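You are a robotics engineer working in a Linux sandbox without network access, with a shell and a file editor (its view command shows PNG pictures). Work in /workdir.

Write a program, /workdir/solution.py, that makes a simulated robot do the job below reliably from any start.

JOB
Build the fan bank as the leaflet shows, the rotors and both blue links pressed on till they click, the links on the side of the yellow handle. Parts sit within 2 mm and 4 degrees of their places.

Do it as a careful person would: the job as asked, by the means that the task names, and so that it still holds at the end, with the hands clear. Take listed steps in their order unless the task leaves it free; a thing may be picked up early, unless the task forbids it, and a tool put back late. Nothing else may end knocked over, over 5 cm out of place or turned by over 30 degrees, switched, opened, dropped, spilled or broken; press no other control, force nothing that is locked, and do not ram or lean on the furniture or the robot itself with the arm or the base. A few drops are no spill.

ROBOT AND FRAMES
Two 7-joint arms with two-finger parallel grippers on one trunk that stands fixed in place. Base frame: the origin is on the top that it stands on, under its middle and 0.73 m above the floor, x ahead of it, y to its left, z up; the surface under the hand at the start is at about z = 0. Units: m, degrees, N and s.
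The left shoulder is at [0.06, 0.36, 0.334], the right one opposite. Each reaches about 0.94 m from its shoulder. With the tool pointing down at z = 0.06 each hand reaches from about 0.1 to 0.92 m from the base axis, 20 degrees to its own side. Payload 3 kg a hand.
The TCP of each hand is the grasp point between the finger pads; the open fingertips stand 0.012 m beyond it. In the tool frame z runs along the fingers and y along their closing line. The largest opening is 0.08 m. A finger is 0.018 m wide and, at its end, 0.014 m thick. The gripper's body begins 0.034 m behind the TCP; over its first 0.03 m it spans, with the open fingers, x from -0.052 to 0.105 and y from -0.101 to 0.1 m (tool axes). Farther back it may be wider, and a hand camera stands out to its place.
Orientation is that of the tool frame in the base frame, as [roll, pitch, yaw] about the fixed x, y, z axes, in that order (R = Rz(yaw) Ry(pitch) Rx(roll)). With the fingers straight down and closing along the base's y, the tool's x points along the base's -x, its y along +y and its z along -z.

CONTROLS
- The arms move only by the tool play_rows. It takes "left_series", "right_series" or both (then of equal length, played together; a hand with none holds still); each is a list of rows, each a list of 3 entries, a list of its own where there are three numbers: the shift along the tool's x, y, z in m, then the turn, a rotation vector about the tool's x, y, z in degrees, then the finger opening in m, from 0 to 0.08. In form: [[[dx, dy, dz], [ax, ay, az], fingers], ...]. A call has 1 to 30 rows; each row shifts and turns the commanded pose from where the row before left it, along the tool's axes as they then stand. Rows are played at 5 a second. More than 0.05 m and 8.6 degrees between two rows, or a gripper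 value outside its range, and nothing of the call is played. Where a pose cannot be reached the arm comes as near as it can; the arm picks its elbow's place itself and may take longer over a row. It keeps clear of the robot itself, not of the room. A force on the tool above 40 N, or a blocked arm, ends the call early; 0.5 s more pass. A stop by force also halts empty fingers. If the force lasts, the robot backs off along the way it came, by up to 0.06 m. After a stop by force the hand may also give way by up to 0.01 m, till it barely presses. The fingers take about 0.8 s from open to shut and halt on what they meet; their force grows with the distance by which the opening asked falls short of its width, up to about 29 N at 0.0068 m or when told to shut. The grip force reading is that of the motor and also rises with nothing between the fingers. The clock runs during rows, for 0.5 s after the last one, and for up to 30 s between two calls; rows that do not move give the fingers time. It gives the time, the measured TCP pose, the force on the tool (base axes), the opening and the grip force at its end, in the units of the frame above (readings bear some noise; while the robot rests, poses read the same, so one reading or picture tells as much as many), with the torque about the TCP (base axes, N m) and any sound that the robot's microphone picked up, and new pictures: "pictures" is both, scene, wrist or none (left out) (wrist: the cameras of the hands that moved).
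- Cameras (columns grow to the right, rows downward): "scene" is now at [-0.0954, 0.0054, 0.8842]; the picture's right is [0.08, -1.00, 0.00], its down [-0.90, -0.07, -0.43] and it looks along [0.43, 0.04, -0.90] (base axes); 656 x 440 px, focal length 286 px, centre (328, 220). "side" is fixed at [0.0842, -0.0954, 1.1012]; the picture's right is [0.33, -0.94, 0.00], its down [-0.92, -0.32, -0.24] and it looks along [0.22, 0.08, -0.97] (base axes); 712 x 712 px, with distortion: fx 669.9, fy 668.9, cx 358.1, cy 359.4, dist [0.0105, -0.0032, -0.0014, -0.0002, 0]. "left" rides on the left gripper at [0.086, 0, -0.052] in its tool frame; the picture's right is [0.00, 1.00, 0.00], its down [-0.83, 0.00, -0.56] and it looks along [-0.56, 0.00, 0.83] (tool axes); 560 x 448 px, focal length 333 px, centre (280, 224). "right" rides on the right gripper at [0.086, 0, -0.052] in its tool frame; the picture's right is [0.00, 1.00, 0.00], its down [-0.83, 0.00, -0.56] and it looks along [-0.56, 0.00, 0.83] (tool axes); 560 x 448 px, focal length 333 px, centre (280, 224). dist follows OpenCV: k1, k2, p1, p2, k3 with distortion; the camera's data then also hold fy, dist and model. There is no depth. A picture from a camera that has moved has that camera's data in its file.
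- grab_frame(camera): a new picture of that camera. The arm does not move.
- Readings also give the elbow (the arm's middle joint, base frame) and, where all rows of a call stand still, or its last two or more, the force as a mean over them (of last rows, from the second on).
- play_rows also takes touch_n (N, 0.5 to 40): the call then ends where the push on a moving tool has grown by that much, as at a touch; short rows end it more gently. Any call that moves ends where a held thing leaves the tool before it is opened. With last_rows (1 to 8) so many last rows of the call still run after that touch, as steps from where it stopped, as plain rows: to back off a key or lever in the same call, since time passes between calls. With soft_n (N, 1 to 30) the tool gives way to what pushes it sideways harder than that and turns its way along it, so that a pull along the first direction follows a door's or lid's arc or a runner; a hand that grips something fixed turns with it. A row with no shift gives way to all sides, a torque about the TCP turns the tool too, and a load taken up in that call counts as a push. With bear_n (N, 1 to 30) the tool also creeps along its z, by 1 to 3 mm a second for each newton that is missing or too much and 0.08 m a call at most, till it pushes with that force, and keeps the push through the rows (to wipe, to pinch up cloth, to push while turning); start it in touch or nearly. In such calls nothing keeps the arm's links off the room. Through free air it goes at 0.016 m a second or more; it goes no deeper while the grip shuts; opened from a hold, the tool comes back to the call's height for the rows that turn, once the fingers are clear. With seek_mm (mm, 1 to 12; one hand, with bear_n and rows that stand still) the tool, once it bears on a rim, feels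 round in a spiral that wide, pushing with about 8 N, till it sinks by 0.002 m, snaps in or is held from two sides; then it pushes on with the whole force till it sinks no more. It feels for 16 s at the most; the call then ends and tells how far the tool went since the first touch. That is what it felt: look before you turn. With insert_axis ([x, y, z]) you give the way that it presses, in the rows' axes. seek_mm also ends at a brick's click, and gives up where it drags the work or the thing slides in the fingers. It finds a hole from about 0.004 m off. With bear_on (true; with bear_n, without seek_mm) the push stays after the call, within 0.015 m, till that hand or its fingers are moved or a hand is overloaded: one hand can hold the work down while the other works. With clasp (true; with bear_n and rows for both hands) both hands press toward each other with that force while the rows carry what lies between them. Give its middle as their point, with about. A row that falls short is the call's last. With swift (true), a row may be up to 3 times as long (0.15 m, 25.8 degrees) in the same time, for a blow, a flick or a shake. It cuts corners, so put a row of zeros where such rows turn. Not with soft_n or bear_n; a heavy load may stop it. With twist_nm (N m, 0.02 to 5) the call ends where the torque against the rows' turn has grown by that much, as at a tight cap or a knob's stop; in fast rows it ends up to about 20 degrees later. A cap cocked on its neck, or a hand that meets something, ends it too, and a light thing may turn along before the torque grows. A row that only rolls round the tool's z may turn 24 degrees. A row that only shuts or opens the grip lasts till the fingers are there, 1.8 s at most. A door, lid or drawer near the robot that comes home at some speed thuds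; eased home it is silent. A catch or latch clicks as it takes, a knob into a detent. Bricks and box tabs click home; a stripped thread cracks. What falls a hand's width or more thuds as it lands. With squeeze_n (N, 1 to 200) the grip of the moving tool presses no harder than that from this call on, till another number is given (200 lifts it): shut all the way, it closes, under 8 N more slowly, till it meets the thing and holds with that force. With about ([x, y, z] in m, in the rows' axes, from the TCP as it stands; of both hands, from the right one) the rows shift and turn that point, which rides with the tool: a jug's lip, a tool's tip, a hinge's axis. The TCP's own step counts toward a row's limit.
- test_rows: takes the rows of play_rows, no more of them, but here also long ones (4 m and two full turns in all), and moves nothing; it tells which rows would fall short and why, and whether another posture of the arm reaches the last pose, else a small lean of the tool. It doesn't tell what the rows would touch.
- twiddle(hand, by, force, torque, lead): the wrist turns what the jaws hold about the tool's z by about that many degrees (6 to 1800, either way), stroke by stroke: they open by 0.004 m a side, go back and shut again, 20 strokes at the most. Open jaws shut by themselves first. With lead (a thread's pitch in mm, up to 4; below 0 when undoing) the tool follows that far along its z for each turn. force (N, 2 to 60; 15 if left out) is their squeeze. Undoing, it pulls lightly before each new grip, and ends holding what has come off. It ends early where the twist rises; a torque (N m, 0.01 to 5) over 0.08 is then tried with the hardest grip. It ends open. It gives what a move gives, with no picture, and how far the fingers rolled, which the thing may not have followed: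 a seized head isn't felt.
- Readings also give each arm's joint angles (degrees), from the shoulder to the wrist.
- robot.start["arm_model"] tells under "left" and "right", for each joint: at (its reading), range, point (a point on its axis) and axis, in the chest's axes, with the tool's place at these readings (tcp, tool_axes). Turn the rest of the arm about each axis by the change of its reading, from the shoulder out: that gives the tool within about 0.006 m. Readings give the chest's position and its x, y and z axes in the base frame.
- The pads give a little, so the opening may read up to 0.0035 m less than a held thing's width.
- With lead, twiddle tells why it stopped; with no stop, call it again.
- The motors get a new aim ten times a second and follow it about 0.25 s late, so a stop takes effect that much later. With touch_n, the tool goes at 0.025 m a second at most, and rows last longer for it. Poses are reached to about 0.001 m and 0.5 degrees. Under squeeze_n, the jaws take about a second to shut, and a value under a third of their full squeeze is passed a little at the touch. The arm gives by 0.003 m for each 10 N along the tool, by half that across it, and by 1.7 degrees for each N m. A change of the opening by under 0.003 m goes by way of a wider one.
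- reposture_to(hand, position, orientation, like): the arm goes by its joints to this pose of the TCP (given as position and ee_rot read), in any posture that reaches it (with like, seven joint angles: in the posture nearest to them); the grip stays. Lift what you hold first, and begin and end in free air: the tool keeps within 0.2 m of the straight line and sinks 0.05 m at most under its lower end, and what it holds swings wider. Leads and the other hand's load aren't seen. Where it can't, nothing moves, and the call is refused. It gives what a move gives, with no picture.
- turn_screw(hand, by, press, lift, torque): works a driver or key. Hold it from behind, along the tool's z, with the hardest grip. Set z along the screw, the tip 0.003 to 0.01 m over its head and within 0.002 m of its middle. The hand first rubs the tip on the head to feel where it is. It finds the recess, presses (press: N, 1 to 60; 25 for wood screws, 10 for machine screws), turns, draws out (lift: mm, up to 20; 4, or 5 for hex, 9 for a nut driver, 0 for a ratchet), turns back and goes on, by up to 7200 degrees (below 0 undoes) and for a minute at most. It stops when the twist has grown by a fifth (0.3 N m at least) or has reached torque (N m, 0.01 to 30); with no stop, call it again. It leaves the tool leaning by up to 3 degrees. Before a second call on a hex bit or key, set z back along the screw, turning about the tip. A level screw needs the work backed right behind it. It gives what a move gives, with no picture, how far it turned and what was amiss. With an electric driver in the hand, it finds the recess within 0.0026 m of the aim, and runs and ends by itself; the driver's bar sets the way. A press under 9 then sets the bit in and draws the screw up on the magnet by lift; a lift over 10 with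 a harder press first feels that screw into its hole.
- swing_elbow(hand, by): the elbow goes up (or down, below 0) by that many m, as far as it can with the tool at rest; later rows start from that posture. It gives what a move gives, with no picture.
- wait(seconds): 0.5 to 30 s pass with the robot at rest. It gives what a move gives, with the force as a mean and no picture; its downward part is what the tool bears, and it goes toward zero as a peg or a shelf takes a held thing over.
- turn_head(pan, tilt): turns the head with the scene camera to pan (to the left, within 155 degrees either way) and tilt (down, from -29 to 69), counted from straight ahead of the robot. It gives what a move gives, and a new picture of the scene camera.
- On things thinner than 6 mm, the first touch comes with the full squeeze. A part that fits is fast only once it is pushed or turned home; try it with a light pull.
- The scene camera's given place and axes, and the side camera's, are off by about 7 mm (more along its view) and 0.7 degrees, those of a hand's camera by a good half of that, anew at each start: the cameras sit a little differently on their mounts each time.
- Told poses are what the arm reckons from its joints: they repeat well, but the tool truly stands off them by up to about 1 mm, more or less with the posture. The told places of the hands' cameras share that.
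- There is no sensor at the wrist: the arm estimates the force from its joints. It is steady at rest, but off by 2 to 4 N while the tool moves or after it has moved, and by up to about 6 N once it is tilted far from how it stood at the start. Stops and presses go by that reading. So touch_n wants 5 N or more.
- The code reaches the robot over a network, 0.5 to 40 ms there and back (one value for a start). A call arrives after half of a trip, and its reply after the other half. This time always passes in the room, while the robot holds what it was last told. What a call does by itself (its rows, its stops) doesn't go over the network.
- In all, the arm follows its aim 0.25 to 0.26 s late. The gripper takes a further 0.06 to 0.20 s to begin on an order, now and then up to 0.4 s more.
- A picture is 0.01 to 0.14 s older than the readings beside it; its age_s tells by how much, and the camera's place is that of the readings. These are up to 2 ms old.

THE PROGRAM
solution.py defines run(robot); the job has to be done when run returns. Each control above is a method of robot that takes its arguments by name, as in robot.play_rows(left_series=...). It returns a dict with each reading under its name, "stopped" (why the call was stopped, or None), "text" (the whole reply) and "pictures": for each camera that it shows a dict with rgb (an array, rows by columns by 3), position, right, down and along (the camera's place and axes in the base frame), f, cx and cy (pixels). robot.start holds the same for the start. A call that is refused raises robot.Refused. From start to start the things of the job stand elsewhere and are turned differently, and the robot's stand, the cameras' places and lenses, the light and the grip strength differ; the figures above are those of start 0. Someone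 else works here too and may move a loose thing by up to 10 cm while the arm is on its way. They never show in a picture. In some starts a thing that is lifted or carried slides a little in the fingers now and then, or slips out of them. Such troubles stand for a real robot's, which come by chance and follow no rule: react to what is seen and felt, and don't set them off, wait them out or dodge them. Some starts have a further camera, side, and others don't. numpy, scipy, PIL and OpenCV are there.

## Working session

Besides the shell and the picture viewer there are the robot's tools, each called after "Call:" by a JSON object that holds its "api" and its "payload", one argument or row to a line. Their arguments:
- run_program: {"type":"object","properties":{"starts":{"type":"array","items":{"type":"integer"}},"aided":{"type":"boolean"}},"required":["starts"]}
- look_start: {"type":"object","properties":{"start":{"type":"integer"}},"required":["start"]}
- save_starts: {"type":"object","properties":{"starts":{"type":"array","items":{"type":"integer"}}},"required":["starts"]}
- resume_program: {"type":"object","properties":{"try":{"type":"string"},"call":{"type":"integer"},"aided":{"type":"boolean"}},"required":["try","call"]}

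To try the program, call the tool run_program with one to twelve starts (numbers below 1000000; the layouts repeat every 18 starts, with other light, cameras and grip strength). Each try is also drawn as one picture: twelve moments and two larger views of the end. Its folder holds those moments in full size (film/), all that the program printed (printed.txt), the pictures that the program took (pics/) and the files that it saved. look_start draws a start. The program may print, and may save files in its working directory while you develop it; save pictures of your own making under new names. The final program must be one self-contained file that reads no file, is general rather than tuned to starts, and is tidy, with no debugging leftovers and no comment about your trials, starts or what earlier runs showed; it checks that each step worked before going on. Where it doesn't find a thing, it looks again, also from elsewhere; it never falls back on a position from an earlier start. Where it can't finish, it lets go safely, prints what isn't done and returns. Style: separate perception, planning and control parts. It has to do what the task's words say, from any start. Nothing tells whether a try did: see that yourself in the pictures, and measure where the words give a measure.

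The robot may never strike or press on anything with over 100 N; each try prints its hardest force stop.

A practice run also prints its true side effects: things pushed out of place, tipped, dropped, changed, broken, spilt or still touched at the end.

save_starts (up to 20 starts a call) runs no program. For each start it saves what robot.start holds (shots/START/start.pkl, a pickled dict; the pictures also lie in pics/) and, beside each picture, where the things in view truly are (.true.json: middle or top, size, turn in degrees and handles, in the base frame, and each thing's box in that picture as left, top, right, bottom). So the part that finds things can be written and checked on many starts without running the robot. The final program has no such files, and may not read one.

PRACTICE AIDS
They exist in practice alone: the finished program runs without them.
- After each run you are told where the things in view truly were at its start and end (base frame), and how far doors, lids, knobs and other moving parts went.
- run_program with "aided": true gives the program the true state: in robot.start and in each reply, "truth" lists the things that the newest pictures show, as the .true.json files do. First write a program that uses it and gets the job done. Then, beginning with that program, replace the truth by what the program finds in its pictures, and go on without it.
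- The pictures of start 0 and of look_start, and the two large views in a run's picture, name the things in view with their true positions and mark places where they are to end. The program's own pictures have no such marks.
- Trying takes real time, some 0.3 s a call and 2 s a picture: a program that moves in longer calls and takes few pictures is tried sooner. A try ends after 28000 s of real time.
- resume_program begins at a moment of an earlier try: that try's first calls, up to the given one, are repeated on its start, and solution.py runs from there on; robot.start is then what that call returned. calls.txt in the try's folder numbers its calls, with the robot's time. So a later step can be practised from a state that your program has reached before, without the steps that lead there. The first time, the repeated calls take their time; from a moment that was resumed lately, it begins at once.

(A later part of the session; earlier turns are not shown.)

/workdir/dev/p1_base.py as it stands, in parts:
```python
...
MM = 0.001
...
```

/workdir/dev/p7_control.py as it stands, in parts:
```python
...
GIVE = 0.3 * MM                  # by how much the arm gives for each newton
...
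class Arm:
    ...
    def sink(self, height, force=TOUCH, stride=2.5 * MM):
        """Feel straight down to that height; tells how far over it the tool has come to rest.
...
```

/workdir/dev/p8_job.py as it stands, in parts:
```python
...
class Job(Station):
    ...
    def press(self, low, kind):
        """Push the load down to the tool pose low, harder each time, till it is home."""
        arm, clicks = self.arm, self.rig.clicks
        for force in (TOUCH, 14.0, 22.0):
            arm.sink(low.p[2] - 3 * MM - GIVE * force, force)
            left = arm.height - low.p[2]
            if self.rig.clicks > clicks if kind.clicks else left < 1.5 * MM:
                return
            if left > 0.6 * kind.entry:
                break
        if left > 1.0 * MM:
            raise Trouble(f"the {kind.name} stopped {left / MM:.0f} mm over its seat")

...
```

```bash
cd /workdir; grep -n -B6 -A6 "!" runs/013_start14/log.txt | grep -v snap | cut -c1-260 | grep -B6 -A6 "stopped\|reach" | head -60; echo ------; sed -n 18,85p runs/013_start16/log.txt | cut -c1-200; grep -h "REAL" runs/013*/log.txt
```

```text
12-[81 96s]   v16 hold d[ 0.1  0.  -0.1] [ 0.1  0.  -0. ] 0.97
13-[84 98s]   v17 hold d[ 0.2  0.  -0.1] [ 0.  0. -0.] 0.85
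14-[84 98s]   v17 carrier d[-0.1 -0.2  0. ] [-0.1  0.1 -0.1] 0.89
15-[89 103s]     sink to 55.5 F7 left 0.4 F [-0.4  0.3  0.2]
16-[90 103s]   v18 hold d[ 0.2  0.  -0. ] [ 0.  0. -0.] 0.95
17-[90 103s]   v18 carrier d[ 0. -0.  0.] [ 0.  0. -0.] 0.56
18:[95 108s]    ! play_rows stopped in row 10 (left hand): the force on the tool passed its limit at 40 N (the readings are from after the stop); the commanded pose is now the measured one
19-[96 109s]     sink to 32.3 F7 left 5.9 F [ 0.3  1.4 -0.5]
20-[96 109s]     pressed dust filter left 0.8 d[ 0.  -0.8  0.8] [ 0.2 -0.7 -0. ]
21-[99 112s]   v19 carrier d[ 0.2  0.1 -0. ] [ 0.1 -0.1  0.1] 0.87
22-[99 112s]   v19 measure dust filter [ 300.4 -114.9   21.6] [-0.1  0.1 -0.1] d[ 0.5  0.2 -0.4] [-0.   0.1 -0.2] 0.72   TRUE [ 295. -115.   28.] y-90.0 t0
23-[99 112s]   SEATED dust filter 0
24-[99 112s] PLAN housing [461.7 104.1  38.9] [-0.1  0.1  4.1] left cost 0.3 lean 0 open 37 seat [ 34  15  -2 142   1  23  35]
------
[96 115s]     sink to 32.9 F7 left 4.2 F [ 0.2 -0.4  0.5]
[96 115s]     pressed dust filter left -0.9 d[ 0.5  0.4 -0.9] [ 0.1  0.4 -0.2]
[99 118s]   v19 carrier d[-0.   0.3 -0.2] [ 0.1 -0.1  0. ] 0.86
[99 118s]   v19 measure dust filter [300.5 -14.3  21.7] [0.1 0.2 0. ] d[ 0.7  0.4 -0.3] [ 0.   0.3 -0. ] 0.65   TRUE [295. -14.  28.] y-90.0 t0
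[99 118s]   SEATED dust filter 0
[99 118s] PLAN housing [286.6 238.2  39. ] [ 0.   0.  71.3] right cost 0.9 lean 0 open 37 seat [ 48  38  23 106 -21  40 -19]
[107 130s]   v20 measure housing [285.6 238.7  39.1] [-0.1  0.2 71.1] d[-1.   0.5  0.1] [-0.2 -0.  -0.1] 0.93   TRUE [287. 238.  27.] y71.0 t0
[112 135s]     sink to 54.9 F7 left 0.3 F [-0.7 -0.3  1.8]
[113 135s]   v21 measure housing [285.8 238.8  39.2] [-0.   0.2 71.1] d[0.2 0.1 0.1] [-0.  0. -0.] 0.89   TRUE [287. 238.  27.] y71.0 t0
[117 140s]     sink to 31.7 F7 left -0.4 F [ 0.2 -1.5  2.5]
[118 142s]     grasp True 22.8 44.8
the housing slipped out of the fingers
[123 147s] v22 stock R(404,-348,33/t0) R(279,-358,33/t0) R(280,-237,33/t0) L(496,-263,21/t0) L(526,-326,6/t0) H(452,250,38/t0) H(282,239,39/t0)
[123 147s] PLAN housing [282.6 239.3  39. ] [-0.   0.1 72.9] right cost 0.5 lean 0 open 37 seat [ 49  37  21 106 -20  40   9]
[127 152s]   v23 measure housing [282.8 239.6  39.4] [ 0.   0.2 72.9] d[0.2 0.2 0.3] [-0.1  0.1 -0. ] 0.94   TRUE [284. 239.  27.] y73.0 t0
[132 157s]     sink to 55.1 F7 left 1.0 F [ 0.2 -0.7  1.1]
[133 157s]   v24 measure housing [282.9 239.5  39.3] [ 0.   0.2 73. ] d[ 0. -0. -0.] [-0.  -0.   0.1] 0.92   TRUE [284. 239.  27.] y73.0 t0
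[138 163s]     sink to 31.8 F7 left 0.5 F [0.2 0.6 1.6]
[139 164s]     grasp True 22.8 45.2
[141 166s]   v25 hold d[-0.2  0.1  0. ] [0.  0.1 0. ] 0.96
[144 171s]    ! play_rows stopped in row 1 (right hand): the held thing left the tool; the commanded pose is now the measured one
the housing slipped out of the fingers
[148 175s] v26 stock R(404,-348,33/t0) R(279,-358,33/t0) L(496,-263,21/t0) L(526,-326,6/t0) H(452,250,38/t0) H(299,-108,46/t0) R(279,-239,34/t0)
[148 175s] PLAN housing [ 299.2 -108.7   46.9] [-0.1  0.   0.3] right cost 0.4 lean 0 open 37 seat [ 46   1   1 165   0  14  46]
[153 182s]   v27 measure housing [ 299.4 -108.5   47.2] [0.  0.3 0.4] d[0.2 0.2 0.3] [0.1 0.3 0. ] 0.93   TRUE [ 300. -109.   35.] y90.0 t0
[158 187s]     sink to 63.0 F7 left 0.3 F [ 0.6 -0.2  1.7]
[159 187s]   v28 measure housing [ 299.3 -108.5   47.2] [0.  0.3 0.3] d[-0.1 -0.  -0. ] [ 0. -0. -0.] 0.92   TRUE [ 300. -109.   35.] y90.0 t0
[164 192s]     sink to 39.7 F7 left -1.2 F [0.2 0.5 1.7]
[165 193s]     grasp True 22.8 44.7
[167 195s]   v29 hold d[-0.2 -0.   0.2] [ 0.   0.1 -0. ] 0.98
[170 197s]   v30 hold d[-0. -0.  0.] [-0.  0. -0.] 0.97
[170 197s]   v30 carrier d[-0.5  0.4  0.1] [-0.2  0.1  0. ] 0.94
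[175 202s]     sink to 54.0 F7 left 0.1 F [-0.6 -0.3  0. ]
[176 202s]   v31 hold d[-0.  0. -0.] [ 0. -0. -0.] 0.98
[176 202s]   v31 carrier d[0.6 0.2 0.4] [-0.   0.  -0.2] 0.94
[182 209s]     sink to 34.3 F7 left 3.8 F [ 0.5 -0.4  0. ]
[182 209s]     pressed housing left -1.3 d[ 0.1  0.2 -1.3] [ 0.1  0.4 -0.2]
[185 212s]   v32 carrier d[-0.3  0.2 -0.5] [0.1 0.2 0. ] 0.92
[185 212s]   v32 measure housing [ 299.7 -108.1   47.1] [-0.   0.3 -0. ] d[ 0. -0. -0.] [ 0.1 -0.   0. ] 0.94   TRUE [ 300. -108.   35.] y90.0 t0
[185 212s]   SEATED housing 0
[185 212s] PLAN housing [452.3 250.7  38.9] [ 0.1  0.1 77.9] right cost 0.5 lean 0 open 37 seat [55 49  3 82 -3 50 11]
[189 217s]   v33 measure housing [452.8 251.1  39.1] [ 0.1  0.1 77.9] d[0.5 0.4 0.1] [-0.1  0.  -0. ] 0.94   TRUE [454. 250.  27.] y-12.0 t0
[194 222s]     sink to 54.8 F7 left 0.3 F [-1.2 -0.2  1.2]
[195 222s]   v34 measure housing [452.9 251.1  39.2] [ 0.1  0.2 77.9] d[ 0.1 -0.   0.2] [-0.1  0.   0. ] 0.93   TRUE [454. 250.  27.] y-12.0 t0
[200 227s]     sink to 31.7 F7 left -0.1 F [0.7 0.5 2. ]
[201 229s]     grasp True 22.8 45.1
[202 231s]    ! play_rows stopped in row 7 (right hand): the held thing left the tool; the commanded pose is now the measured one
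the housing slipped out of the fingers
[206 235s] v35 stock R(404,-348,33/t0) R(279,-358,33/t0) L(496,-263,21/t0) L(526,-326,6/t0) R(279,-239,34/t0) H(451,250,39/t0)
[206 235s] PLAN housing [451.5 250.6  39. ] [-0.   0.1 75.9] right cost 0.4 lean 0 open 37 seat [52 49  6 82 -6 50 15]
[210 240s]   v36 measure housing [451.6 250.8  39. ] [ 0.1  0.1 75.8] d[0.2 0.2 0. ] [-0.1  0.2 -0.1] 0.94   TRUE [453. 250.  27.] y-14.0 t0
[215 245s]     sink to 54.8 F7 left 0.1 F [0.6 0.4 0.7]
[216 245s]   v37 measure housing [451.6 251.1  39.1] [ 0.2  0.2 75.8] d[-0.   0.3  0.1] [-0.   0.1 -0. ] 0.93   TRUE [453. 250.  27.] y-14.0 t0
[221 251s]     sink to 31.6 F7 left -0.0 F [0.1 0.3 0.2]
[222 252s]     grasp True 22.8 44.3
[223 254s]    ! play_rows stopped in row 7 (right hand): the held thing left the tool; the commanded pose is now the measured one
the housing slipped out of the fingers
[227 259s] v38 stock R(404,-348,33/t0) R(279,-358,33/t0) L(496,-263,21/t0) L(526,-326,6/t0) R(279,-239,34/t0) H(451,250,38/t0)
[227 259s] PLAN housing [451.6 250.5  39. ] [ 0.   0.1 74.7] right cost 0.4 lean 0 open 37 seat [54 49  4 82 -4 50 15]
[231 264s]   v39 measure housing [452.1 251.   39.1] [ 0.1  0.1 74.6] d[0.5 0.4 0.1] [-0.1  0.1 -0. ] 0.94   TRUE [453. 250.  27.] y-15.0 t0
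[236 269s]     sink to 54.9 F7 left -0.1 F [ 0.4 -0.3  1.2]
[237 269s]   v40 measure housing [452.2 250.8  39.2] [ 0.2  0.2 74.6] d[ 0.1 -0.2  0.1] [-0.1  0.1 -0. ] 0.93   TRUE [453. 250.  27.] y-15.0 t0
[242 275s]     sink to 31.7 F7 left -0.2 F [-0.3 -0.6  1.8]
[243 276s]     grasp True 22.8 45.0
[245 278s]   v41 hold d[ 0.  -0.1 -0. ] [-0.1 -0.   0. ] 0.95
[249 282s]   v42 hold d[ 0. -0.  0.] [-0.1  0.  -0. ] 0.94
[249 282s]   v42 carrier d[-0.4  0.4  0.3] [-0.2  0.4  0.2] 0.86
[254 287s]     sink to 54.8 F7 left 0.3 F [ 0.3 -0.2 -0.3]
[470 527s] REAL 786s cpu 50s
[484 538s] REAL 793s cpu 50s
[480 531s] REAL 784s cpu 49s
[403 441s] REAL 703s cpu 41s
[530 574s] REAL 832s cpu 52s
[497 544s] REAL 801s cpu 50s
[595 658s] REAL 931s cpu 70s
[537 603s] REAL 875s cpu 55s
```

```bash
cd /workdir && for f in runs/013*/log.txt runs/012*/log.txt; do echo $f; grep -h "   !" $f | grep -v "heard: snap$" | cut -c1-220; grep -h "None\|NOT" $f | cut -c1-160; done
```

```text
runs/013_start10/log.txt
runs/013_start11/log.txt
[194 229s]    ! play_rows stopped in row 7 (right hand): the held thing left the tool; the commanded pose is now the measured one
[478 527s]   NOT SEATED rotor 1
runs/013_start12/log.txt
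runs/013_start13/log.txt
runs/013_start14/log.txt
[95 108s]    ! play_rows stopped in row 10 (left hand): the force on the tool passed its limit at 40 N (the readings are from after the stop); the commanded pose is now the measured one
runs/013_start15/log.txt
[86 102s]   v18 carrier None 0.48
[140 162s]   v26 measure housing None None 0.12 
runs/013_start16/log.txt
[144 171s]    ! play_rows stopped in row 1 (right hand): the held thing left the tool; the commanded pose is now the measured one
[202 231s]    ! play_rows stopped in row 7 (right hand): the held thing left the tool; the commanded pose is now the measured one
[223 254s]    ! play_rows stopped in row 7 (right hand): the held thing left the tool; the commanded pose is now the measured one
runs/013_start17/log.txt
[90 107s]   v18 carrier None 0.55
runs/012_start3/log.txt
[108 129s]   v20 measure housing None None 0.09 
runs/012_start7/log.txt
runs/012_start8/log.txt
[156 186s]    ! play_rows stopped in row 7 (right hand): the held thing left the tool; the commanded pose is now the measured one
[411 464s]    ! play_rows stopped in row 5 (right hand): the held thing left the tool; the commanded pose is now the measured one
[91 108s]   v17 carrier None 0.00
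[94 110s]   v18 FIND carrier None 0.22
[97 115s]   v19 FIND carrier None 0.00
[100 119s]   v20 FIND carrier None 0.00
[103 123s]   v21 FIND carrier None 0.00
[107 127s]   v23 carrier None 0.00
[110 129s]   v24 FIND carrier None 0.16
[113 134s]   v25 FIND carrier None 0.00
[116 139s]   v26 FIND carrier None 0.00
[119 143s]   v27 FIND carrier None 0.00
[124 149s]   v29 carrier None 0.00
[135 159s]   v31 carrier None 0.00
runs/012_start9/log.txt
```

```bash
cd /workdir && python - <<'E'
p='dev/p8_job.py'; s=open(p).read()
s=s.replace("arm.sink(low.p[2] - 3 * MM - GIVE * force, force)","arm.sink(low.p[2] - 3 * MM - GIVE * force, force, stride=1.5 * MM)")
open(p,'w').write(s)
E
cat dev/p1_base.py dev/p5_arm.py; cat build.sh; ./build.sh p8_job dbg
```

```text
import contextlib
import copy
import itertools

import cv2
import numpy as np
from scipy import ndimage
from scipy.spatial import ConvexHull
from scipy.spatial.transform import Rotation

MM = 0.001
X, Y, Z = np.eye(3)


# ======================================================================================
# Geometry
# ======================================================================================

def unit(v):
    v = np.asarray(v, float)
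    return v / np.maximum(np.linalg.norm(v, axis=-1, keepdims=True), 1e-12)


def dot(a, b):
    return np.sum(a * b, -1)


def apply(R, v):
    return np.einsum("...ij,...j->...i", R, v)


def spin(axis, angle):
    """Rotation matrices about a unit axis, for one angle or an array of angles in radians."""
    x, y, z = axis
    K = np.array([[0, -z, y], [z, 0, -x], [-y, x, 0]])
    a = np.asarray(angle, float)[..., None, None]
    return np.eye(3) + np.sin(a) * K + (1 - np.cos(a)) * (K @ K)


def turn(axis, degrees):
    return spin(axis, np.radians(degrees))


def wrap(degrees, period=360.0):
    return (degrees + period / 2) % period - period / 2


def heading(v):
    return np.degrees(np.arctan2(v[1], v[0]))


def angle_between(u, v):
    return np.degrees(np.arccos(np.clip(unit(u) @ unit(v), -1, 1)))


class Pose:
    """A rigid placement: position p and rotation matrix R."""

    def __init__(self, p=(0, 0, 0), R=None):
        self.p = np.array(p, float)
        self.R = np.eye(3) if R is None else np.array(R, float)

    def __matmul__(self, other):
        return Pose(self.p + self.R @ other.p, self.R @ other.R)

    def __call__(self, points):
        return np.asarray(points, float) @ self.R.T + self.p

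    def inv(self):
        return Pose(-self.R.T @ self.p, self.R.T)

    def shifted(self, by):
        return Pose(self.p + by, self.R)

    def raised(self, by):
        return self.shifted(by * Z)

    def nudged(self, step):
        """Shifted by step[:3] and turned about its own origin by the rotation vector step[3:]."""
        return Pose(self.p + step[:3], Rotation.from_rotvec(step[3:]).as_matrix() @ self.R)

    def step_to(self, other):
        return np.r_[other.p - self.p, Rotation.from_matrix(other.R @ self.R.T).as_rotvec()]

    def gap_to(self, other):
        """Distance in m and angle in degrees to another pose."""
        step = self.step_to(other)
        return np.linalg.norm(step[:3]), np.degrees(np.linalg.norm(step[3:]))

    @property
    def yaw(self):
        return heading(self.R[:, 0])

    @property
    def tilt(self):
        return angle_between(self.R[:, 2], Z)


def level(p, yaw=0.0):
    return Pose(p, turn(Z, yaw))


def flattened(pose, z):
    return level((*pose.p[:2], z), pose.yaw)


def corners(xs, ys, zs):
    """Corners of a box whose bounds are given in mm."""
    return np.array(list(itertools.product(xs, ys, zs)), float) * MM


def bevelled(box, bevel):
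    """Corners of a box whose edges are cut back by so many mm."""
    outer = np.array(box.bounds, float)
    inner = outer + [bevel, -bevel]
    return np.vstack([corners(*np.where(axis[:, None], outer, inner)) for axis in np.eye(3)])


def circle(radius, z, at=(0, 0), n=24):
    """Points of a level circle whose measures are given in mm."""
    a = np.arange(n) * 2 * np.pi / n
    return np.c_[at[0] + radius * np.cos(a), at[1] + radius * np.sin(a), np.full(n, z)] * MM


def lathe(profile, at=(0, 0), n=24):
    """Vertices of an upright solid of revolution; the profile lists (radius, z) in mm."""
    return np.vstack([circle(radius, z, at, n) for radius, z in profile])


class Solid:
    """A convex body, kept as its bounding planes."""

    def __init__(self, vertices):
        self.vertices = np.asarray(vertices, float)
        planes = np.unique(ConvexHull(self.vertices).equations.round(7), axis=0)
        self.normals, self.offsets = planes[:, :3], planes[:, 3]

    def distance(self, points):
        """A lower bound of each point's distance, below zero inside."""
        return (points @ self.normals.T + self.offsets).max(-1)

    def hides(self, eye, points, margin):
        """Whether the sight line from the eye to each point passes through the body, grown by the margin."""
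        start = self.normals @ eye + self.offsets - margin
        rate = (points - eye) @ self.normals.T
        t = -start / np.where(np.abs(rate) < 1e-12, 1e-12, rate)
        enter = np.where(rate < 0, t, -np.inf).max(1)
        leave = np.where(rate >= 0, t, np.inf).min(1)
        return (enter < leave) & (enter < 1) & (leave > 0)


class Box:
    """A box with bounds in mm along the axes of a pose, grown all round by a radius in mm."""

    def __init__(self, xs, ys, zs, radius=0.0, pose=Pose()):
        self.bounds, self.radius, self.pose = (xs, ys, zs), radius, pose

    def at(self, pose):
        return Box(*self.bounds, self.radius, pose @ self.pose)

    def corners(self):
        return self.pose(corners(*self.bounds))


class Obstacles:
    """A set of boxes that tells how far points are from the nearest of them."""

    def __init__(self, boxes):
        bounds = np.array([box.bounds for box in boxes], float) * MM
        self.axes = np.concatenate([box.pose.R for box in boxes], 1)
        self.middles = np.array([box.pose.p @ box.pose.R for box in boxes]) + bounds.mean(2)
        self.halves = np.ptp(bounds, axis=2) / 2
        self.radii = np.array([box.radius for box in boxes]) * MM

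    def distance(self, points):
        beyond = np.abs((points @ self.axes).reshape(*points.shape[:-1], -1, 3) - self.middles) - self.halves
        outside = np.sqrt((np.maximum(beyond, 0) ** 2).sum(-1))
        return (outside + np.minimum(beyond.max(-1), 0) - self.radii).min(-1)
# ======================================================================================
# Planning: the arm's kinematics and shape
# ======================================================================================

def angle_about(axis, u, v):
    """The angle about the axis that takes u to v."""
    return np.arctan2(dot(np.cross(u, v), axis), dot(u, v) - dot(u, axis) * dot(v, axis))


def angles_for_dot(axis, u, v, value):
    """Both angles by which u turns about the axis till its dot product with v is value (nan if none)."""
    along = dot(u, axis) * dot(v, axis)
    a, b = dot(u, v) - along, dot(np.cross(axis, u), v)
    with np.errstate(invalid="ignore", divide="ignore"):
        half = np.arccos((value - along) / np.hypot(a, b))
    return np.arctan2(b, a) + half, np.arctan2(b, a) - half


# Balls that cover each link: (joint at whose point it is measured, x, y, z, radius) in mm, with the arm
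# upright at zero readings, x ahead and y toward the other arm.
LINK_BALLS = [
    [(1, 0, 0, -160, 66), (1, 0, -15, -100, 66), (1, 0, -25, 0, 66), (1, 0, -75, 0, 62)],
    [(1, 0, 25, 0, 66), (1, 0, 75, 0, 62), (1, 0, 25, 90, 66), (1, 0, 0, 160, 64)],
    [(2, 0, 0, -90, 64), (2, 40, 30, -45, 62), (3, 0, 60, 0, 60), (3, 0, 20, 0, 60)],
    [(3, 0, -20, 0, 60), (3, 0, -60, 0, 60), (3, -45, -30, 45, 62), (3, -82, 0, 95, 64)],
    [(4, 0, 0, -220, 64), (4, 0, 45, -170, 55), (4, 0, 80, -120, 45), (4, 0, 88, -65, 46), (4, 0, 75, 0, 58)],
    [(4, 0, 0, 0, 56), (4, -45, 0, 0, 56), (4, -88, 0, -40, 52), (4, -88, 0, 20, 54)],
    [(6, 0, 0, -30, 54), (6, 0, 62, -35, 30), (6, 0, -62, -35, 30), (6, -55, 0, -28, 18)],
]


class Chain:
    """Forward and closed-form inverse kinematics of one arm, and the balls that cover it."""

    def __init__(self, model, chest):
        self.at, self.range = np.radians(model["at"]), np.radians(model["range"])
        self.point = chest(model["point"])
        self.axis = unit(np.array(model["axis"]) @ chest.R.T)
        self.tool = chest @ Pose(model["tcp"], Rotation.from_matrix(np.array(model["tool_axes"]).T).as_matrix())
        upright = self.frames(np.zeros((1, 7)))
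        joints = [R[0] @ p + t[0] for p, (R, t) in zip(self.point, upright)]
        inward = np.array([1, -np.sign(joints[0][1]), 1]) * MM
        self.balls = [(np.array([joints[b[0]] + inward * b[1:4] for b in link]) - t[0]) @ R[0]
                      for link, (R, t) in zip(LINK_BALLS, upright)]
        self.radii = np.array([b[4] for link in LINK_BALLS for b in link]) * MM
        self.link_of = np.array([k for k, link in enumerate(LINK_BALLS) for _ in link])

    def frames(self, q):
        """For each link, the rotations and shifts that take it from the model's posture to the postures q."""
        R, t, out = np.eye(3), np.zeros(3), []
        for k in range(7):
            step = spin(self.axis[k], q[:, k] - self.at[k])
            t = t + apply(R, self.point[k] - step @ self.point[k])
            R = R @ step
            out.append((R, t))
        return out

    def tool_of(self, frames):
        R, t = frames[-1]
        return R @ self.tool.p + t, R @ self.tool.R

    def balls_of(self, frames):
        return np.concatenate([b @ R.transpose(0, 2, 1) + t[:, None] for b, (R, t) in zip(self.balls, frames)], 1)

    def pose(self, q):
        p, R = self.tool_of(self.frames(q[None]))
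        return Pose(p[0], R[0])

    def jacobian(self, frames):
        tcp, _ = self.tool_of(frames)
        axes = np.stack([R @ a for a, (R, _) in zip(self.axis, frames)], 1)
        points = np.stack([R @ p + t for p, (R, t) in zip(self.point, frames)], 1)
        return np.concatenate([np.cross(axes, tcp[:, None] - points), axes], 2).transpose(0, 2, 1)

    def track(self, q, pose):
        """Follow a nearby pose with the least motion of the joints; gives postures, their frames and misses."""
        for _ in range(3):
            frames = self.frames(q)
            p, R = self.tool_of(frames)
            error = np.c_[pose.p - p, 0.5 * np.cross(R, pose.R, axis=-2).sum(-1)]
            if np.abs(error).max() < 1e-4:
                break
            J = self.jacobian(frames)
            pull = np.linalg.solve(J @ J.transpose(0, 2, 1) + 1e-5 * np.eye(6), error[..., None])
            q = q + np.clip((J.transpose(0, 2, 1) @ pull)[..., 0], -0.4, 0.4)
        return q, frames, np.linalg.norm(error, axis=1)

    def margins(self, q):
        """How far each joint is from its nearer end, in degrees."""
        return np.degrees(np.minimum(q - self.range[:, 0], self.range[:, 1] - q))

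    def postures(self, pose, step=3.0):
        """The postures that reach the pose, for readings of the last joint that many degrees apart."""
        a, P = self.axis, self.point
        d7 = np.arange(*self.range[6], np.radians(step)) - self.at[6]
        G7 = pose.R @ self.tool.R.T
        G6 = G7 @ spin(a[6], -d7)
        wrist = pose.p + G7 @ (P[6] - self.tool.p) + G6 @ (P[5] - P[6]) - P[1]
        fore, upper = P[5] - P[3], P[1] - P[3]
        wrist_in_6 = apply(G6.transpose(0, 2, 1), wrist)
        found = []
        for d4 in angles_for_dot(a[3], fore, upper, (fore @ fore + upper @ upper - dot(wrist, wrist)) / 2):
            R4 = spin(a[3], d4)
            wrist_in_4 = apply(R4.transpose(0, 2, 1), R4 @ fore - upper)
            for d6 in angles_for_dot(a[5], wrist_in_6, a[4], wrist_in_4 @ a[4]):
                R6 = spin(a[5], d6)
                d5 = angle_about(a[4], apply(R6, wrist_in_6), wrist_in_4)
                G3 = G6 @ (R4 @ spin(a[4], d5) @ R6).transpose(0, 2, 1)
                for d2 in angles_for_dot(a[1], a[2], a[0], G3 @ a[2] @ a[0]):
                    R2 = spin(a[1], d2)
                    d1 = angle_about(a[0], R2 @ a[2], G3 @ a[2])
                    R3 = (spin(a[0], d1) @ R2).transpose(0, 2, 1) @ G3
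                    found.append(np.stack([d1, d2, angle_about(a[2], a[1], R3 @ a[1]), d4, d5, d6, d7], 1))
        middle = self.range.mean(1)
        q = wrap(np.concatenate(found) + self.at - middle, 2 * np.pi) + middle
        q = q[np.isfinite(q).all(1)]
        return q[self.margins(q).min(1) > 0]
#!/bin/sh
# build.sh extra-files... : the modules, then the given dev files, into solution.py
cd /workdir/dev
{ for f in p1_base p2_parts p3_edges p4_find p5_arm p6_plan p7_control "$@"; do cat $f.py; printf '\n\n'; done; } | sed -e :a -e '/^\n*$/{$d;N;ba' -e '}' > ../solution.py
python -m py_compile ../solution.py
```

Call:
{"api": "run_program", "payload": {
  "starts": [108,109,110,111,112,113,114,115,116,117,118,119],
  "aided": true
}}

```text
start 108: the program ran to its end; ended at 604 s after 543 calls; force stops 0; side effects: none; picture: runs/014_start108/film.png
truly, at the start (base frame, m): dust filter middle [0.446, -0.015, 0.032], turned -90.0 degrees; fan housing middle [0.192, 0.234, 0.023], turned 23.0 degrees; fan housing middle [0.351, 0.384, 0.027], turned -101.0 degrees; fan housing middle [0.383, 0.248, 0.027], turned -21.0 degrees; pink rotor middle [0.28, -0.24, 0.024], turned -90.0 degrees; pink rotor middle [0.28, -0.36, 0.024], turned -90.0 degrees; pink rotor middle [0.405, -0.35, 0.024], turned -90.0 degrees; blue link middle [0.442, -0.42, 0.019], turned 162.0 degrees; blue link middle [0.39, -0.203, 0.019], turned -150.0 degrees; fan leaflet middle [0.63, -0.015, 0.133], turned -90.0 degrees; teal work board middle [0.36, -0.015, 0.012], turned -90.0 degrees; fan carrier middle [0.296, -0.015, 0.024], turned -90.0 degrees
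truly, at the end (base frame, m): dust filter middle [0.294, -0.014, 0.028], turned -90.0 degrees; fan housing middle [0.299, -0.108, 0.035], turned 90.0 degrees; fan housing middle [0.3, 0.08, 0.035], turned -90.0 degrees; fan housing middle [0.3, -0.014, 0.035], turned 0.0 degrees; pink rotor middle [0.299, -0.108, 0.036], turned -60.0 degrees; pink rotor middle [0.3, -0.014, 0.036], turned -30.0 degrees; pink rotor middle [0.3, 0.08, 0.036], turned -85.0 degrees; blue link middle [0.258, 0.033, 0.05], turned 90.0 degrees; blue link middle [0.258, -0.061, 0.05], turned 90.0 degrees
[188] the housing slipped out of the fingers
[540] The fan bank is built.

start 109: the program ran to its end; ended at 612 s after 530 calls; force stops 0; side effects: none; picture: runs/014_start109/film.png
truly, at the start (base frame, m): dust filter middle [0.396, -0.165, 0.032], turned -90.0 degrees; fan housing middle [0.177, 0.103, 0.027], turned 101.0 degrees; fan housing middle [0.168, 0.246, 0.027], turned -33.0 degrees; fan housing middle [0.412, 0.19, 0.027], turned 59.0 degrees; pink rotor middle [0.23, -0.39, 0.024], turned -90.0 degrees; pink rotor middle [0.23, -0.51, 0.024], turned -90.0 degrees; pink rotor middle [0.355, -0.5, 0.024], turned -90.0 degrees; blue link middle [0.143, -0.19, 0.01], turned 138.0 degrees; blue link middle [0.448, -0.376, 0.019], turned 77.0 degrees; fan leaflet middle [0.58, -0.165, 0.133], turned -90.0 degrees; teal work board middle [0.31, -0.165, 0.012], turned -90.0 degrees
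truly, at the end (base frame, m): dust filter middle [0.245, -0.165, 0.028], turned -90.0 degrees; fan housing middle [0.25, -0.259, 0.035], turned 90.0 degrees; fan housing middle [0.25, -0.071, 0.035], turned 0.0 degrees; fan housing middle [0.25, -0.165, 0.035], turned 0.0 degrees; pink rotor middle [0.25, -0.26, 0.036], turned -121.0 degrees; pink rotor middle [0.25, -0.165, 0.036], turned -33.0 degrees; pink rotor middle [0.25, -0.071, 0.036], turned -30.0 degrees; blue link middle [0.209, -0.212, 0.05], turned 90.0 degrees; blue link middle [0.209, -0.118, 0.05], turned 90.0 degrees
[235] the rotor slipped out of the fingers
[527] The fan bank is built.

start 110: the program ran to its end; ended at 572 s after 501 calls; force stops 0; side effects: none; picture: runs/014_start110/film.png
truly, at the start (base frame, m): dust filter middle [0.396, -0.065, 0.032], turned -90.0 degrees; fan housing middle [0.162, 0.172, 0.027], turned 130.0 degrees; fan housing middle [0.28, 0.366, 0.023], turned 43.0 degrees; fan housing middle [0.387, 0.178, 0.027], turned 95.0 degrees; pink rotor middle [0.23, -0.29, 0.024], turned -90.0 degrees; pink rotor middle [0.23, -0.41, 0.024], turned -90.0 degrees; pink rotor middle [0.355, -0.4, 0.024], turned -90.0 degrees; blue link middle [0.207, -0.502, 0.01], turned 93.0 degrees; blue link middle [0.364, -0.242, 0.019], turned 50.0 degrees; fan leaflet middle [0.58, -0.065, 0.133], turned -90.0 degrees; teal work board middle [0.31, -0.065, 0.012], turned -90.0 degrees; fan carrier middle [0.246, -0.065, 0.024], turned -90.0 degrees
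truly, at the end (base frame, m): dust filter middle [0.243, -0.065, 0.028], turned -90.0 degrees; fan housing middle [0.25, -0.158, 0.035], turned 180.0 degrees; fan housing middle [0.25, 0.03, 0.035], turned 90.0 degrees; fan housing middle [0.25, -0.064, 0.035], turned 90.0 degrees; pink rotor middle [0.25, -0.158, 0.036], turned -60.0 degrees; pink rotor middle [0.25, -0.064, 0.036], turned 1.0 degrees; pink rotor middle [0.25, 0.03, 0.036], turned -60.0 degrees; blue link middle [0.209, -0.017, 0.05], turned 90.0 degrees; blue link middle [0.209, -0.111, 0.05], turned 90.0 degrees
[307] the rotor stopped 14 mm over its seat
[498] The fan bank is built.

start 111: the program ran to its end; ended at 656 s after 586 calls; force stops 0; side effects: none; picture: runs/014_start111/film.png
truly, at the start (base frame, m): dust filter middle [0.449, -0.039, 0.032], turned 88.0 degrees; fan housing middle [0.285, 0.213, 0.027], turned -90.0 degrees; fan housing middle [0.314, 0.43, 0.02], turned -90.0 degrees; fan housing middle [0.476, 0.279, 0.027], turned -164.0 degrees; pink rotor middle [0.28, -0.24, 0.024], turned -90.0 degrees; pink rotor middle [0.28, -0.36, 0.024], turned -90.0 degrees; pink rotor middle [0.405, -0.35, 0.024], turned -90.0 degrees; blue link middle [0.504, -0.264, 0.019], turned -65.0 degrees; blue link middle [0.492, -0.307, 0.019], turned 94.0 degrees; fan leaflet middle [0.63, -0.015, 0.133], turned -90.0 degrees; teal work board middle [0.36, -0.015, 0.012], turned -90.0 degrees; fan carrier middle [0.296, -0.015, 0.024], turned -90.0 degrees
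truly, at the end (base frame, m): dust filter middle [0.294, -0.015, 0.028], turned -90.0 degrees; fan housing middle [0.299, -0.108, 0.035], turned 180.0 degrees; fan housing middle [0.3, -0.015, 0.035], turned 180.0 degrees; fan housing middle [0.299, 0.08, 0.035], turned 180.0 degrees; pink rotor middle [0.299, -0.108, 0.036], turned -90.0 degrees; pink rotor middle [0.3, -0.014, 0.036], turned -31.0 degrees; pink rotor middle [0.299, 0.079, 0.036], turned -90.0 degrees; blue link middle [0.258, -0.062, 0.05], turned 90.0 degrees; blue link middle [0.258, 0.032, 0.05], turned 90.0 degrees
[66] the dust filter is not where it was seen
[73] the dust filter is not where it was seen
[79] the dust filter is not where it was seen
[85] the dust filter is not where it was seen
[92] the dust filter is not where it was seen
[150] the housing slipped out of the fingers
[190] there is no way to take the housing
[459] the link is not where it was seen
[583] The fan bank is built.

start 112: the program ran to its end; ended at 583 s after 509 calls; force stops 0; side effects: none; picture: runs/014_start112/film.png
truly, at the start (base frame, m): dust filter middle [0.446, -0.115, 0.032], turned -90.0 degrees; fan housing middle [0.248, 0.121, 0.027], turned -166.0 degrees; fan housing middle [0.253, 0.244, 0.027], turned 175.0 degrees; fan housing middle [0.451, 0.161, 0.027], turned -11.0 degrees; pink rotor middle [0.28, -0.34, 0.024], turned -90.0 degrees; pink rotor middle [0.28, -0.46, 0.024], turned -90.0 degrees; pink rotor middle [0.405, -0.45, 0.024], turned -90.0 degrees; blue link middle [0.5, -0.299, 0.019], turned -117.0 degrees; blue link middle [0.36, -0.337, 0.019], turned 11.0 degrees; fan leaflet middle [0.63, -0.115, 0.133], turned -90.0 degrees; teal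 work board middle [0.36, -0.115, 0.012], turned -90.0 degrees
truly, at the end (base frame, m): dust filter middle [0.294, -0.116, 0.028], turned -90.0 degrees; fan housing middle [0.301, -0.208, 0.035], turned -180.0 degrees; fan housing middle [0.3, -0.021, 0.035], turned -180.0 degrees; fan housing middle [0.3, -0.115, 0.035], turned -90.0 degrees; pink rotor middle [0.301, -0.208, 0.036], turned -59.0 degrees; pink rotor middle [0.301, -0.115, 0.036], turned -30.0 degrees; pink rotor middle [0.3, -0.021, 0.036], turned -29.0 degrees; blue link middle [0.259, -0.068, 0.05], turned 91.0 degrees; blue link middle [0.259, -0.162, 0.05], turned 90.0 degrees
[506] The fan bank is built.

start 113: the program ran to its end; ended at 667 s after 582 calls; force stops 1, the hardest at 40 N; side effects: none; picture: runs/014_start113/film.png
truly, at the start (base frame, m): dust filter middle [0.446, -0.115, 0.032], turned -90.0 degrees; fan housing middle [0.319, 0.104, 0.027], turned 12.0 degrees; fan housing middle [0.213, 0.259, 0.027], turned 116.0 degrees; fan housing middle [0.378, 0.228, 0.027], turned -103.0 degrees; pink rotor middle [0.28, -0.34, 0.024], turned -90.0 degrees; pink rotor middle [0.28, -0.46, 0.024], turned -90.0 degrees; pink rotor middle [0.405, -0.45, 0.024], turned -90.0 degrees; blue link middle [0.413, -0.293, 0.019], turned -144.0 degrees; blue link middle [0.505, -0.425, 0.019], turned -147.0 degrees; fan leaflet middle [0.63, -0.115, 0.133], turned -90.0 degrees; teal work board middle [0.36, -0.115, 0.012], turned -90.0 degrees; fan carrier middle [0.296, -0.115, 0.024], turned -90.0 degrees
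truly, at the end (base frame, m): dust filter middle [0.295, -0.115, 0.028], turned -90.0 degrees; fan housing middle [0.3, -0.208, 0.035], turned 0.0 degrees; fan housing middle [0.301, -0.02, 0.035], turned 90.0 degrees; fan housing middle [0.3, -0.114, 0.035], turned 180.0 degrees; pink rotor middle [0.3, -0.208, 0.036], turned -60.0 degrees; pink rotor middle [0.3, -0.114, 0.036], turned -30.0 degrees; pink rotor middle [0.301, -0.02, 0.036], turned -30.0 degrees; blue link middle [0.259, -0.161, 0.05], turned 90.0 degrees; blue link middle [0.259, -0.067, 0.05], turned 90.0 degrees
[579] The fan bank is built.

start 114: the program ran to its end; ended at 660 s after 566 calls; force stops 0; side effects: none; picture: runs/014_start114/film.png
truly, at the start (base frame, m): dust filter middle [0.446, -0.115, 0.032], turned -90.0 degrees; fan housing middle [0.187, 0.109, 0.022], turned 8.0 degrees; fan housing middle [0.197, 0.241, 0.024], turned -100.0 degrees; fan housing middle [0.335, 0.127, 0.027], turned 89.0 degrees; pink rotor middle [0.28, -0.34, 0.024], turned -90.0 degrees; pink rotor middle [0.28, -0.46, 0.024], turned -90.0 degrees; pink rotor middle [0.405, -0.45, 0.024], turned -90.0 degrees; blue link middle [0.214, -0.168, 0.019], turned 74.0 degrees; blue link middle [0.345, -0.538, 0.005], turned 0.0 degrees; fan leaflet middle [0.626, -0.104, 0.133], turned -89.0 degrees; teal work board middle [0.36, -0.115, 0.012], turned -90.0 degrees; fan carrier middle [0.296, -0.115, 0.024], turned -90.0 degrees
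truly, at the end (base frame, m): dust filter middle [0.294, -0.115, 0.028], turned -90.0 degrees; fan housing middle [0.3, -0.209, 0.035], turned 0.0 degrees; fan housing middle [0.3, -0.021, 0.035], turned 180.0 degrees; fan housing middle [0.299, -0.115, 0.035], turned 90.0 degrees; pink rotor middle [0.3, -0.209, 0.036], turned -59.0 degrees; pink rotor middle [0.299, -0.115, 0.036], turned -30.0 degrees; pink rotor middle [0.3, -0.021, 0.036], turned -30.0 degrees; blue link middle [0.258, -0.162, 0.05], turned 90.0 degrees; blue link middle [0.258, -0.068, 0.05], turned 90.0 degrees
[563] The fan bank is built.

start 115: the program ran to its end; ended at 656 s after 574 calls; force stops 0; side effects: none; picture: runs/014_start115/film.png
truly, at the start (base frame, m): dust filter middle [0.446, 0.035, 0.032], turned -90.0 degrees; fan housing middle [0.285, 0.263, 0.027], turned -90.0 degrees; fan housing middle [0.306, 0.469, 0.022], turned 85.0 degrees; fan housing middle [0.471, 0.334, 0.027], turned -167.0 degrees; pink rotor middle [0.28, -0.19, 0.024], turned -90.0 degrees; pink rotor middle [0.28, -0.31, 0.024], turned -90.0 degrees; pink rotor middle [0.405, -0.3, 0.024], turned -90.0 degrees; blue link middle [0.411, -0.155, 0.019], turned -117.0 degrees; blue link middle [0.477, -0.278, 0.019], turned 150.0 degrees; fan leaflet middle [0.63, 0.035, 0.133], turned -90.0 degrees; teal work board middle [0.36, 0.035, 0.012], turned -90.0 degrees; fan carrier middle [0.296, 0.035, 0.024], turned -90.0 degrees
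truly, at the end (base frame, m): dust filter middle [0.293, 0.034, 0.028], turned -90.0 degrees; fan housing middle [0.3, -0.059, 0.035], turned -90.0 degrees; fan housing middle [0.299, 0.129, 0.035], turned 0.0 degrees; fan housing middle [0.3, 0.035, 0.035], turned -180.0 degrees; pink rotor middle [0.3, -0.059, 0.036], turned -60.0 degrees; pink rotor middle [0.3, 0.035, 0.036], turned -30.0 degrees; pink rotor middle [0.299, 0.129, 0.036], turned -30.0 degrees; blue link middle [0.259, -0.012, 0.05], turned 91.0 degrees; blue link middle [0.258, 0.082, 0.05], turned 91.0 degrees
[571] The fan bank is built.

start 116: the program ran to its end; ended at 643 s after 576 calls; force stops 0; side effects: none; picture: runs/014_start116/film.png
truly, at the start (base frame, m): dust filter middle [0.451, 0.073, 0.032], turned 84.0 degrees; fan housing middle [0.285, 0.263, 0.027], turned -90.0 degrees; fan housing middle [0.308, 0.388, 0.027], turned -176.0 degrees; fan housing middle [0.501, 0.331, 0.027], turned -10.0 degrees; pink rotor middle [0.28, -0.19, 0.024], turned -90.0 degrees; pink rotor middle [0.28, -0.31, 0.024], turned -90.0 degrees; pink rotor middle [0.405, -0.3, 0.024], turned -90.0 degrees; blue link middle [0.184, -0.163, 0.005], turned 54.0 degrees; blue link middle [0.512, -0.316, 0.019], turned -115.0 degrees; fan leaflet middle [0.631, 0.026, 0.133], turned -90.0 degrees; teal work board middle [0.36, 0.035, 0.012], turned -90.0 degrees; fan carrier middle [0.296, 0.035, 0.024], turned -90.0 degrees
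truly, at the end (base frame, m): dust filter middle [0.294, 0.036, 0.028], turned -90.0 degrees; fan housing middle [0.301, -0.059, 0.035], turned -90.0 degrees; fan housing middle [0.3, 0.13, 0.035], turned -180.0 degrees; fan housing middle [0.3, 0.036, 0.035], turned -90.0 degrees; pink rotor middle [0.301, -0.059, 0.036], turned -59.0 degrees; pink rotor middle [0.3, 0.036, 0.036], turned -29.0 degrees; pink rotor middle [0.3, 0.13, 0.036], turned -30.0 degrees; blue link middle [0.259, -0.012, 0.05], turned -89.0 degrees; blue link middle [0.259, 0.082, 0.05], turned 90.0 degrees
[242] the rotor is not where it was seen
[573] The fan bank is built.

start 117: the program ran to its end; ended at 617 s after 547 calls; force stops 0; side effects: none; picture: runs/014_start117/film.png
truly, at the start (base frame, m): dust filter middle [0.446, -0.015, 0.032], turned -90.0 degrees; fan housing middle [0.218, 0.211, 0.027], turned -108.0 degrees; fan housing middle [0.265, 0.352, 0.027], turned 77.0 degrees; fan housing middle [0.425, 0.296, 0.027], turned -117.0 degrees; pink rotor middle [0.28, -0.24, 0.024], turned -90.0 degrees; pink rotor middle [0.28, -0.36, 0.024], turned -90.0 degrees; pink rotor middle [0.405, -0.35, 0.024], turned -90.0 degrees; blue link middle [0.475, -0.305, 0.019], turned -2.0 degrees; blue link middle [0.495, -0.386, 0.019], turned 159.0 degrees; fan leaflet middle [0.63, -0.015, 0.133], turned -90.0 degrees; teal work board middle [0.36, -0.015, 0.012], turned -90.0 degrees; fan carrier middle [0.296, -0.015, 0.024], turned -90.0 degrees
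truly, at the end (base frame, m): dust filter middle [0.294, -0.014, 0.028], turned -90.0 degrees; fan housing middle [0.299, -0.108, 0.035], turned 180.0 degrees; fan housing middle [0.3, 0.08, 0.035], turned 0.0 degrees; fan housing middle [0.3, -0.014, 0.035], turned -90.0 degrees; pink rotor middle [0.3, -0.108, 0.036], turned -60.0 degrees; pink rotor middle [0.3, -0.014, 0.036], turned -31.0 degrees; pink rotor middle [0.3, 0.08, 0.036], turned -90.0 degrees; blue link middle [0.259, -0.061, 0.05], turned 90.0 degrees; blue link middle [0.259, 0.033, 0.05], turned 90.0 degrees
[448] the link is not where it was seen
[544] The fan bank is built.

start 118: the program ran to its end; ended at 581 s after 494 calls; force stops 0; side effects: none; picture: runs/014_start118/film.png
truly, at the start (base frame, m): dust filter middle [0.396, -0.065, 0.032], turned -90.0 degrees; fan housing middle [0.235, 0.163, 0.027], turned -90.0 degrees; fan housing middle [0.313, 0.319, 0.027], turned 107.0 degrees; fan housing middle [0.382, 0.178, 0.027], turned 25.0 degrees; pink rotor middle [0.23, -0.29, 0.024], turned -90.0 degrees; pink rotor middle [0.23, -0.41, 0.024], turned -90.0 degrees; pink rotor middle [0.355, -0.4, 0.024], turned -90.0 degrees; blue link middle [0.327, -0.318, 0.019], turned -156.0 degrees; blue link middle [0.478, -0.368, 0.01], turned -58.0 degrees; fan leaflet middle [0.58, -0.065, 0.133], turned -90.0 degrees; teal work board middle [0.31, -0.065, 0.012], turned -90.0 degrees; fan carrier middle [0.246, -0.065, 0.024], turned -90.0 degrees
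truly, at the end (base frame, m): dust filter middle [0.244, -0.066, 0.028], turned -90.0 degrees; fan housing middle [0.25, -0.159, 0.035], turned -90.0 degrees; fan housing middle [0.248, 0.029, 0.035], turned 90.0 degrees; fan housing middle [0.249, -0.065, 0.035], turned 1.0 degrees; pink rotor middle [0.25, -0.159, 0.036], turned -60.0 degrees; pink rotor middle [0.249, -0.065, 0.036], turned 1.0 degrees; pink rotor middle [0.248, 0.029, 0.036], turned -59.0 degrees; blue link middle [0.208, -0.112, 0.05], turned 90.0 degrees; blue link middle [0.208, -0.018, 0.05], turned -89.0 degrees
[347] the link is not where it was seen
[491] The fan bank is built.

start 119: the program ran to its end; ended at 609 s after 518 calls; force stops 0; side effects: none; picture: runs/014_start119/film.png
truly, at the start (base frame, m): dust filter middle [0.446, -0.015, 0.032], turned -90.0 degrees; fan housing middle [0.229, 0.234, 0.027], turned -45.0 degrees; fan housing middle [0.313, 0.382, 0.027], turned -50.0 degrees; fan housing middle [0.465, 0.35, 0.027], turned 33.0 degrees; pink rotor middle [0.28, -0.24, 0.024], turned -90.0 degrees; pink rotor middle [0.28, -0.36, 0.024], turned -90.0 degrees; pink rotor middle [0.405, -0.35, 0.024], turned -90.0 degrees; blue link middle [0.192, -0.049, 0.01], turned -30.0 degrees; blue link middle [0.426, -0.27, 0.019], turned -149.0 degrees; fan leaflet middle [0.63, -0.015, 0.133], turned -90.0 degrees; teal work board middle [0.36, -0.015, 0.012], turned -90.0 degrees; fan carrier middle [0.296, -0.015, 0.024], turned -90.0 degrees
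truly, at the end (base frame, m): dust filter middle [0.294, -0.014, 0.028], turned -90.0 degrees; fan housing middle [0.3, -0.109, 0.035], turned -180.0 degrees; fan housing middle [0.3, 0.079, 0.035], turned -90.0 degrees; fan housing middle [0.3, -0.015, 0.035], turned 0.0 degrees; pink rotor middle [0.3, -0.109, 0.036], turned -60.0 degrees; pink rotor middle [0.3, -0.015, 0.036], turned -33.0 degrees; pink rotor middle [0.3, 0.079, 0.036], turned -90.0 degrees; blue link middle [0.259, -0.062, 0.05], turned -90.0 degrees; blue link middle [0.654, -0.161, 0.008], turned 35.0 degrees
[400] the link slipped out of the fingers
[515] Stopping: no loose link is to be found.
[518] Not done: 1 of 2 link not fitted.
```

```bash
cd /workdir; grep -n "PLAN link" runs/014_start119/log.txt | cut -c1-200; awk '/SEATED rotor 2/{f=1} f' runs/014_start119/log.txt | cut -c1-220 | head -70; ls runs/014_start119 | head -30; ls runs/014_start119/film
```

```text
129:[333 386s] PLAN link [192.2 -48.6   7. ] [  0.    0.  150.3] right cost 2.0 lean 10 open 37 seat [ 51   1  16 161   2  28   5]
148:[374 433s] PLAN link [ 427.6 -272.2   18.5] [  90.     0.  -149.5] left cost 2.3 lean 45 open 37 stand [  36   48   20   92 -128    5  -69]
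[329 382s]   SEATED rotor 2
[333 386s] v56 stock L(427,-273,18/t90) L(192,-48,7/t0)
[333 386s] PLAN link [192.2 -48.6   7. ] [  0.    0.  150.3] right cost 2.0 lean 10 open 37 seat [ 51   1  16 161   2  28   5]
[340 398s]   v57 measure link [191.5 -48.3   7.1] [  0.   0. 150.] d[-0.6  0.2  0. ] [-0.   0.  -0.3] 0.89   TRUE [192. -49.  10.] y-30.0 t0
[345 404s]     sink to 36.9 F7 left 0.9 F [ 0.  -0.5  0.2]
[346 404s]   v58 measure link [191.4 -48.7   7.1] [  3.6  -0.3 150.3] d[-0.1 -0.3  0. ] [-2.9  2.1  0.3] 0.91   TRUE [192. -49.  10.] y-30.0 t0
[351 409s]     sink to 28.4 F7 left -0.1 F [ 0.1 -0.8  0.9]
[352 410s]     grasp True 24.8 41.7
[354 412s]   v59 hold d[-0.1 -0.1  0.1] [ 0.2 -1.4  0.1] 0.98
[357 415s]   v60 hold d[-0.1 -0.1  0. ] [ 0.2 -1.2  0.2] 0.94
[357 415s]   v60 carrier d[-0.1 -0.8  0.5] [ 0.   0.3 -0.1] 0.85
[362 420s]     sink to 79.6 F7 left -0.6 F [ 0.1 -0.3  0.6]
[363 420s]   v61 hold d[-0. -0. -0.] [ 0.3 -0.2  0. ] 0.95
[363 420s]   v61 carrier d[-0.3 -0.2 -0.4] [0.1 0.  0. ] 0.80
[368 426s]    ! play_rows heard: snap
[368 426s]     sink to 63.6 F7 left 5.1 F [-1.  -0.4  1. ]
[368 426s]     pressed link left -0.0 d[-0.1  0.  -0. ] [ 0.   0.1 -0.1]
[371 428s]   v62 carrier d[ 0.1 -0.2 -0.1] [-0. -0.  0.] 0.85
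[371 428s]   v62 measure link [258.5 -61.7  47. ] [ 0.   0.  89.5] d[ 0.1  0.3 -0.2] [-0.1 -0.3 -0.4] 0.92   TRUE [259. -62.  50.] y-90.0 t0
[371 428s]   SEATED link 0
[374 433s] v63 stock L(427,-272,18/t90)
[374 433s] PLAN link [ 427.6 -272.2   18.5] [  90.     0.  -149.5] left cost 2.3 lean 45 open 37 stand [  36   48   20   92 -128    5  -69]
[383 449s]   v64 measure link [ 428.5 -271.6   18.5] [  90.     0.  -149.1] d[ 0.9  0.6 -0. ] [0.  0.  0.5] 0.89   TRUE [ 426. -270.   19.] y-149.0 t90
[388 454s]     sink to 41.3 F7 left -0.1 F [-2.  -2.2  1.3]
[389 454s]   v65 measure link [ 428.4 -271.8   18.5] [  90.    -0.  -149.3] d[-0.1 -0.2  0. ] [-0.  -0.  -0.2] 0.80   TRUE [ 426. -270.   19.] y-149.0 t90
[394 459s]     sink to 30.0 F7 left 0.8 F [-0.2 -1.6  1.2]
[395 461s]     grasp True 25.0 42.0
[397 463s]   v66 hold d[ 0.2 -0.1  0.5] [-0.  -0.9 -0.2] 0.76
the link slipped out of the fingers
[405 473s] v67 stock 
[408 476s] v68 stock 
[411 478s] v69 stock 
[415 485s] v70 stock 
[418 489s] v71 stock 
[421 492s] v72 stock 
[424 494s] v73 stock 
[428 499s] v74 stock 
[434 508s] v75 stock 
[438 514s] v76 stock 
[441 518s] v77 stock 
[448 529s] v78 stock 
[455 537s] v79 stock 
[456 537s] v80 stock 
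[457 537s] v81 stock 
[460 540s] v82 stock 
[463 543s] v83 stock 
[466 546s] v84 stock 
[470 552s] v85 stock 
[473 554s] v86 stock 
[481 566s] v87 stock 
[485 571s] v88 stock 
[492 579s] v89 stock 
[496 584s] v90 stock 
[499 588s] v91 stock 
[506 596s] v92 stock 
[513 604s] v93 stock 
[514 604s] v94 stock 
[515 604s] v95 stock 
Stopping: no loose link is to be found.
Not done: 1 of 2 link not fitted.
[518 609s] REAL 755s cpu 58s
calls.txt
film
film.png
log.txt
pics
printed.txt
solution.py
v001.pkl
v002.pkl
v003.pkl
v004.pkl
v005.pkl
v006.pkl
v007.pkl
v008.pkl
v009.pkl
v010.pkl
v011.pkl
v012.pkl
v013.pkl
v014.pkl
v015.pkl
v016.pkl
v017.pkl
v018.pkl
v019.pkl
v020.pkl
v021.pkl
v022.pkl
v023.pkl
00_0s.png
01_21s.png
02_55s.png
03_81s.png
04_121s.png
05_152s.png
06_209s.png
07_259s.png
08_357s.png
09_443s.png
10_578s.png
11_609s.png
```

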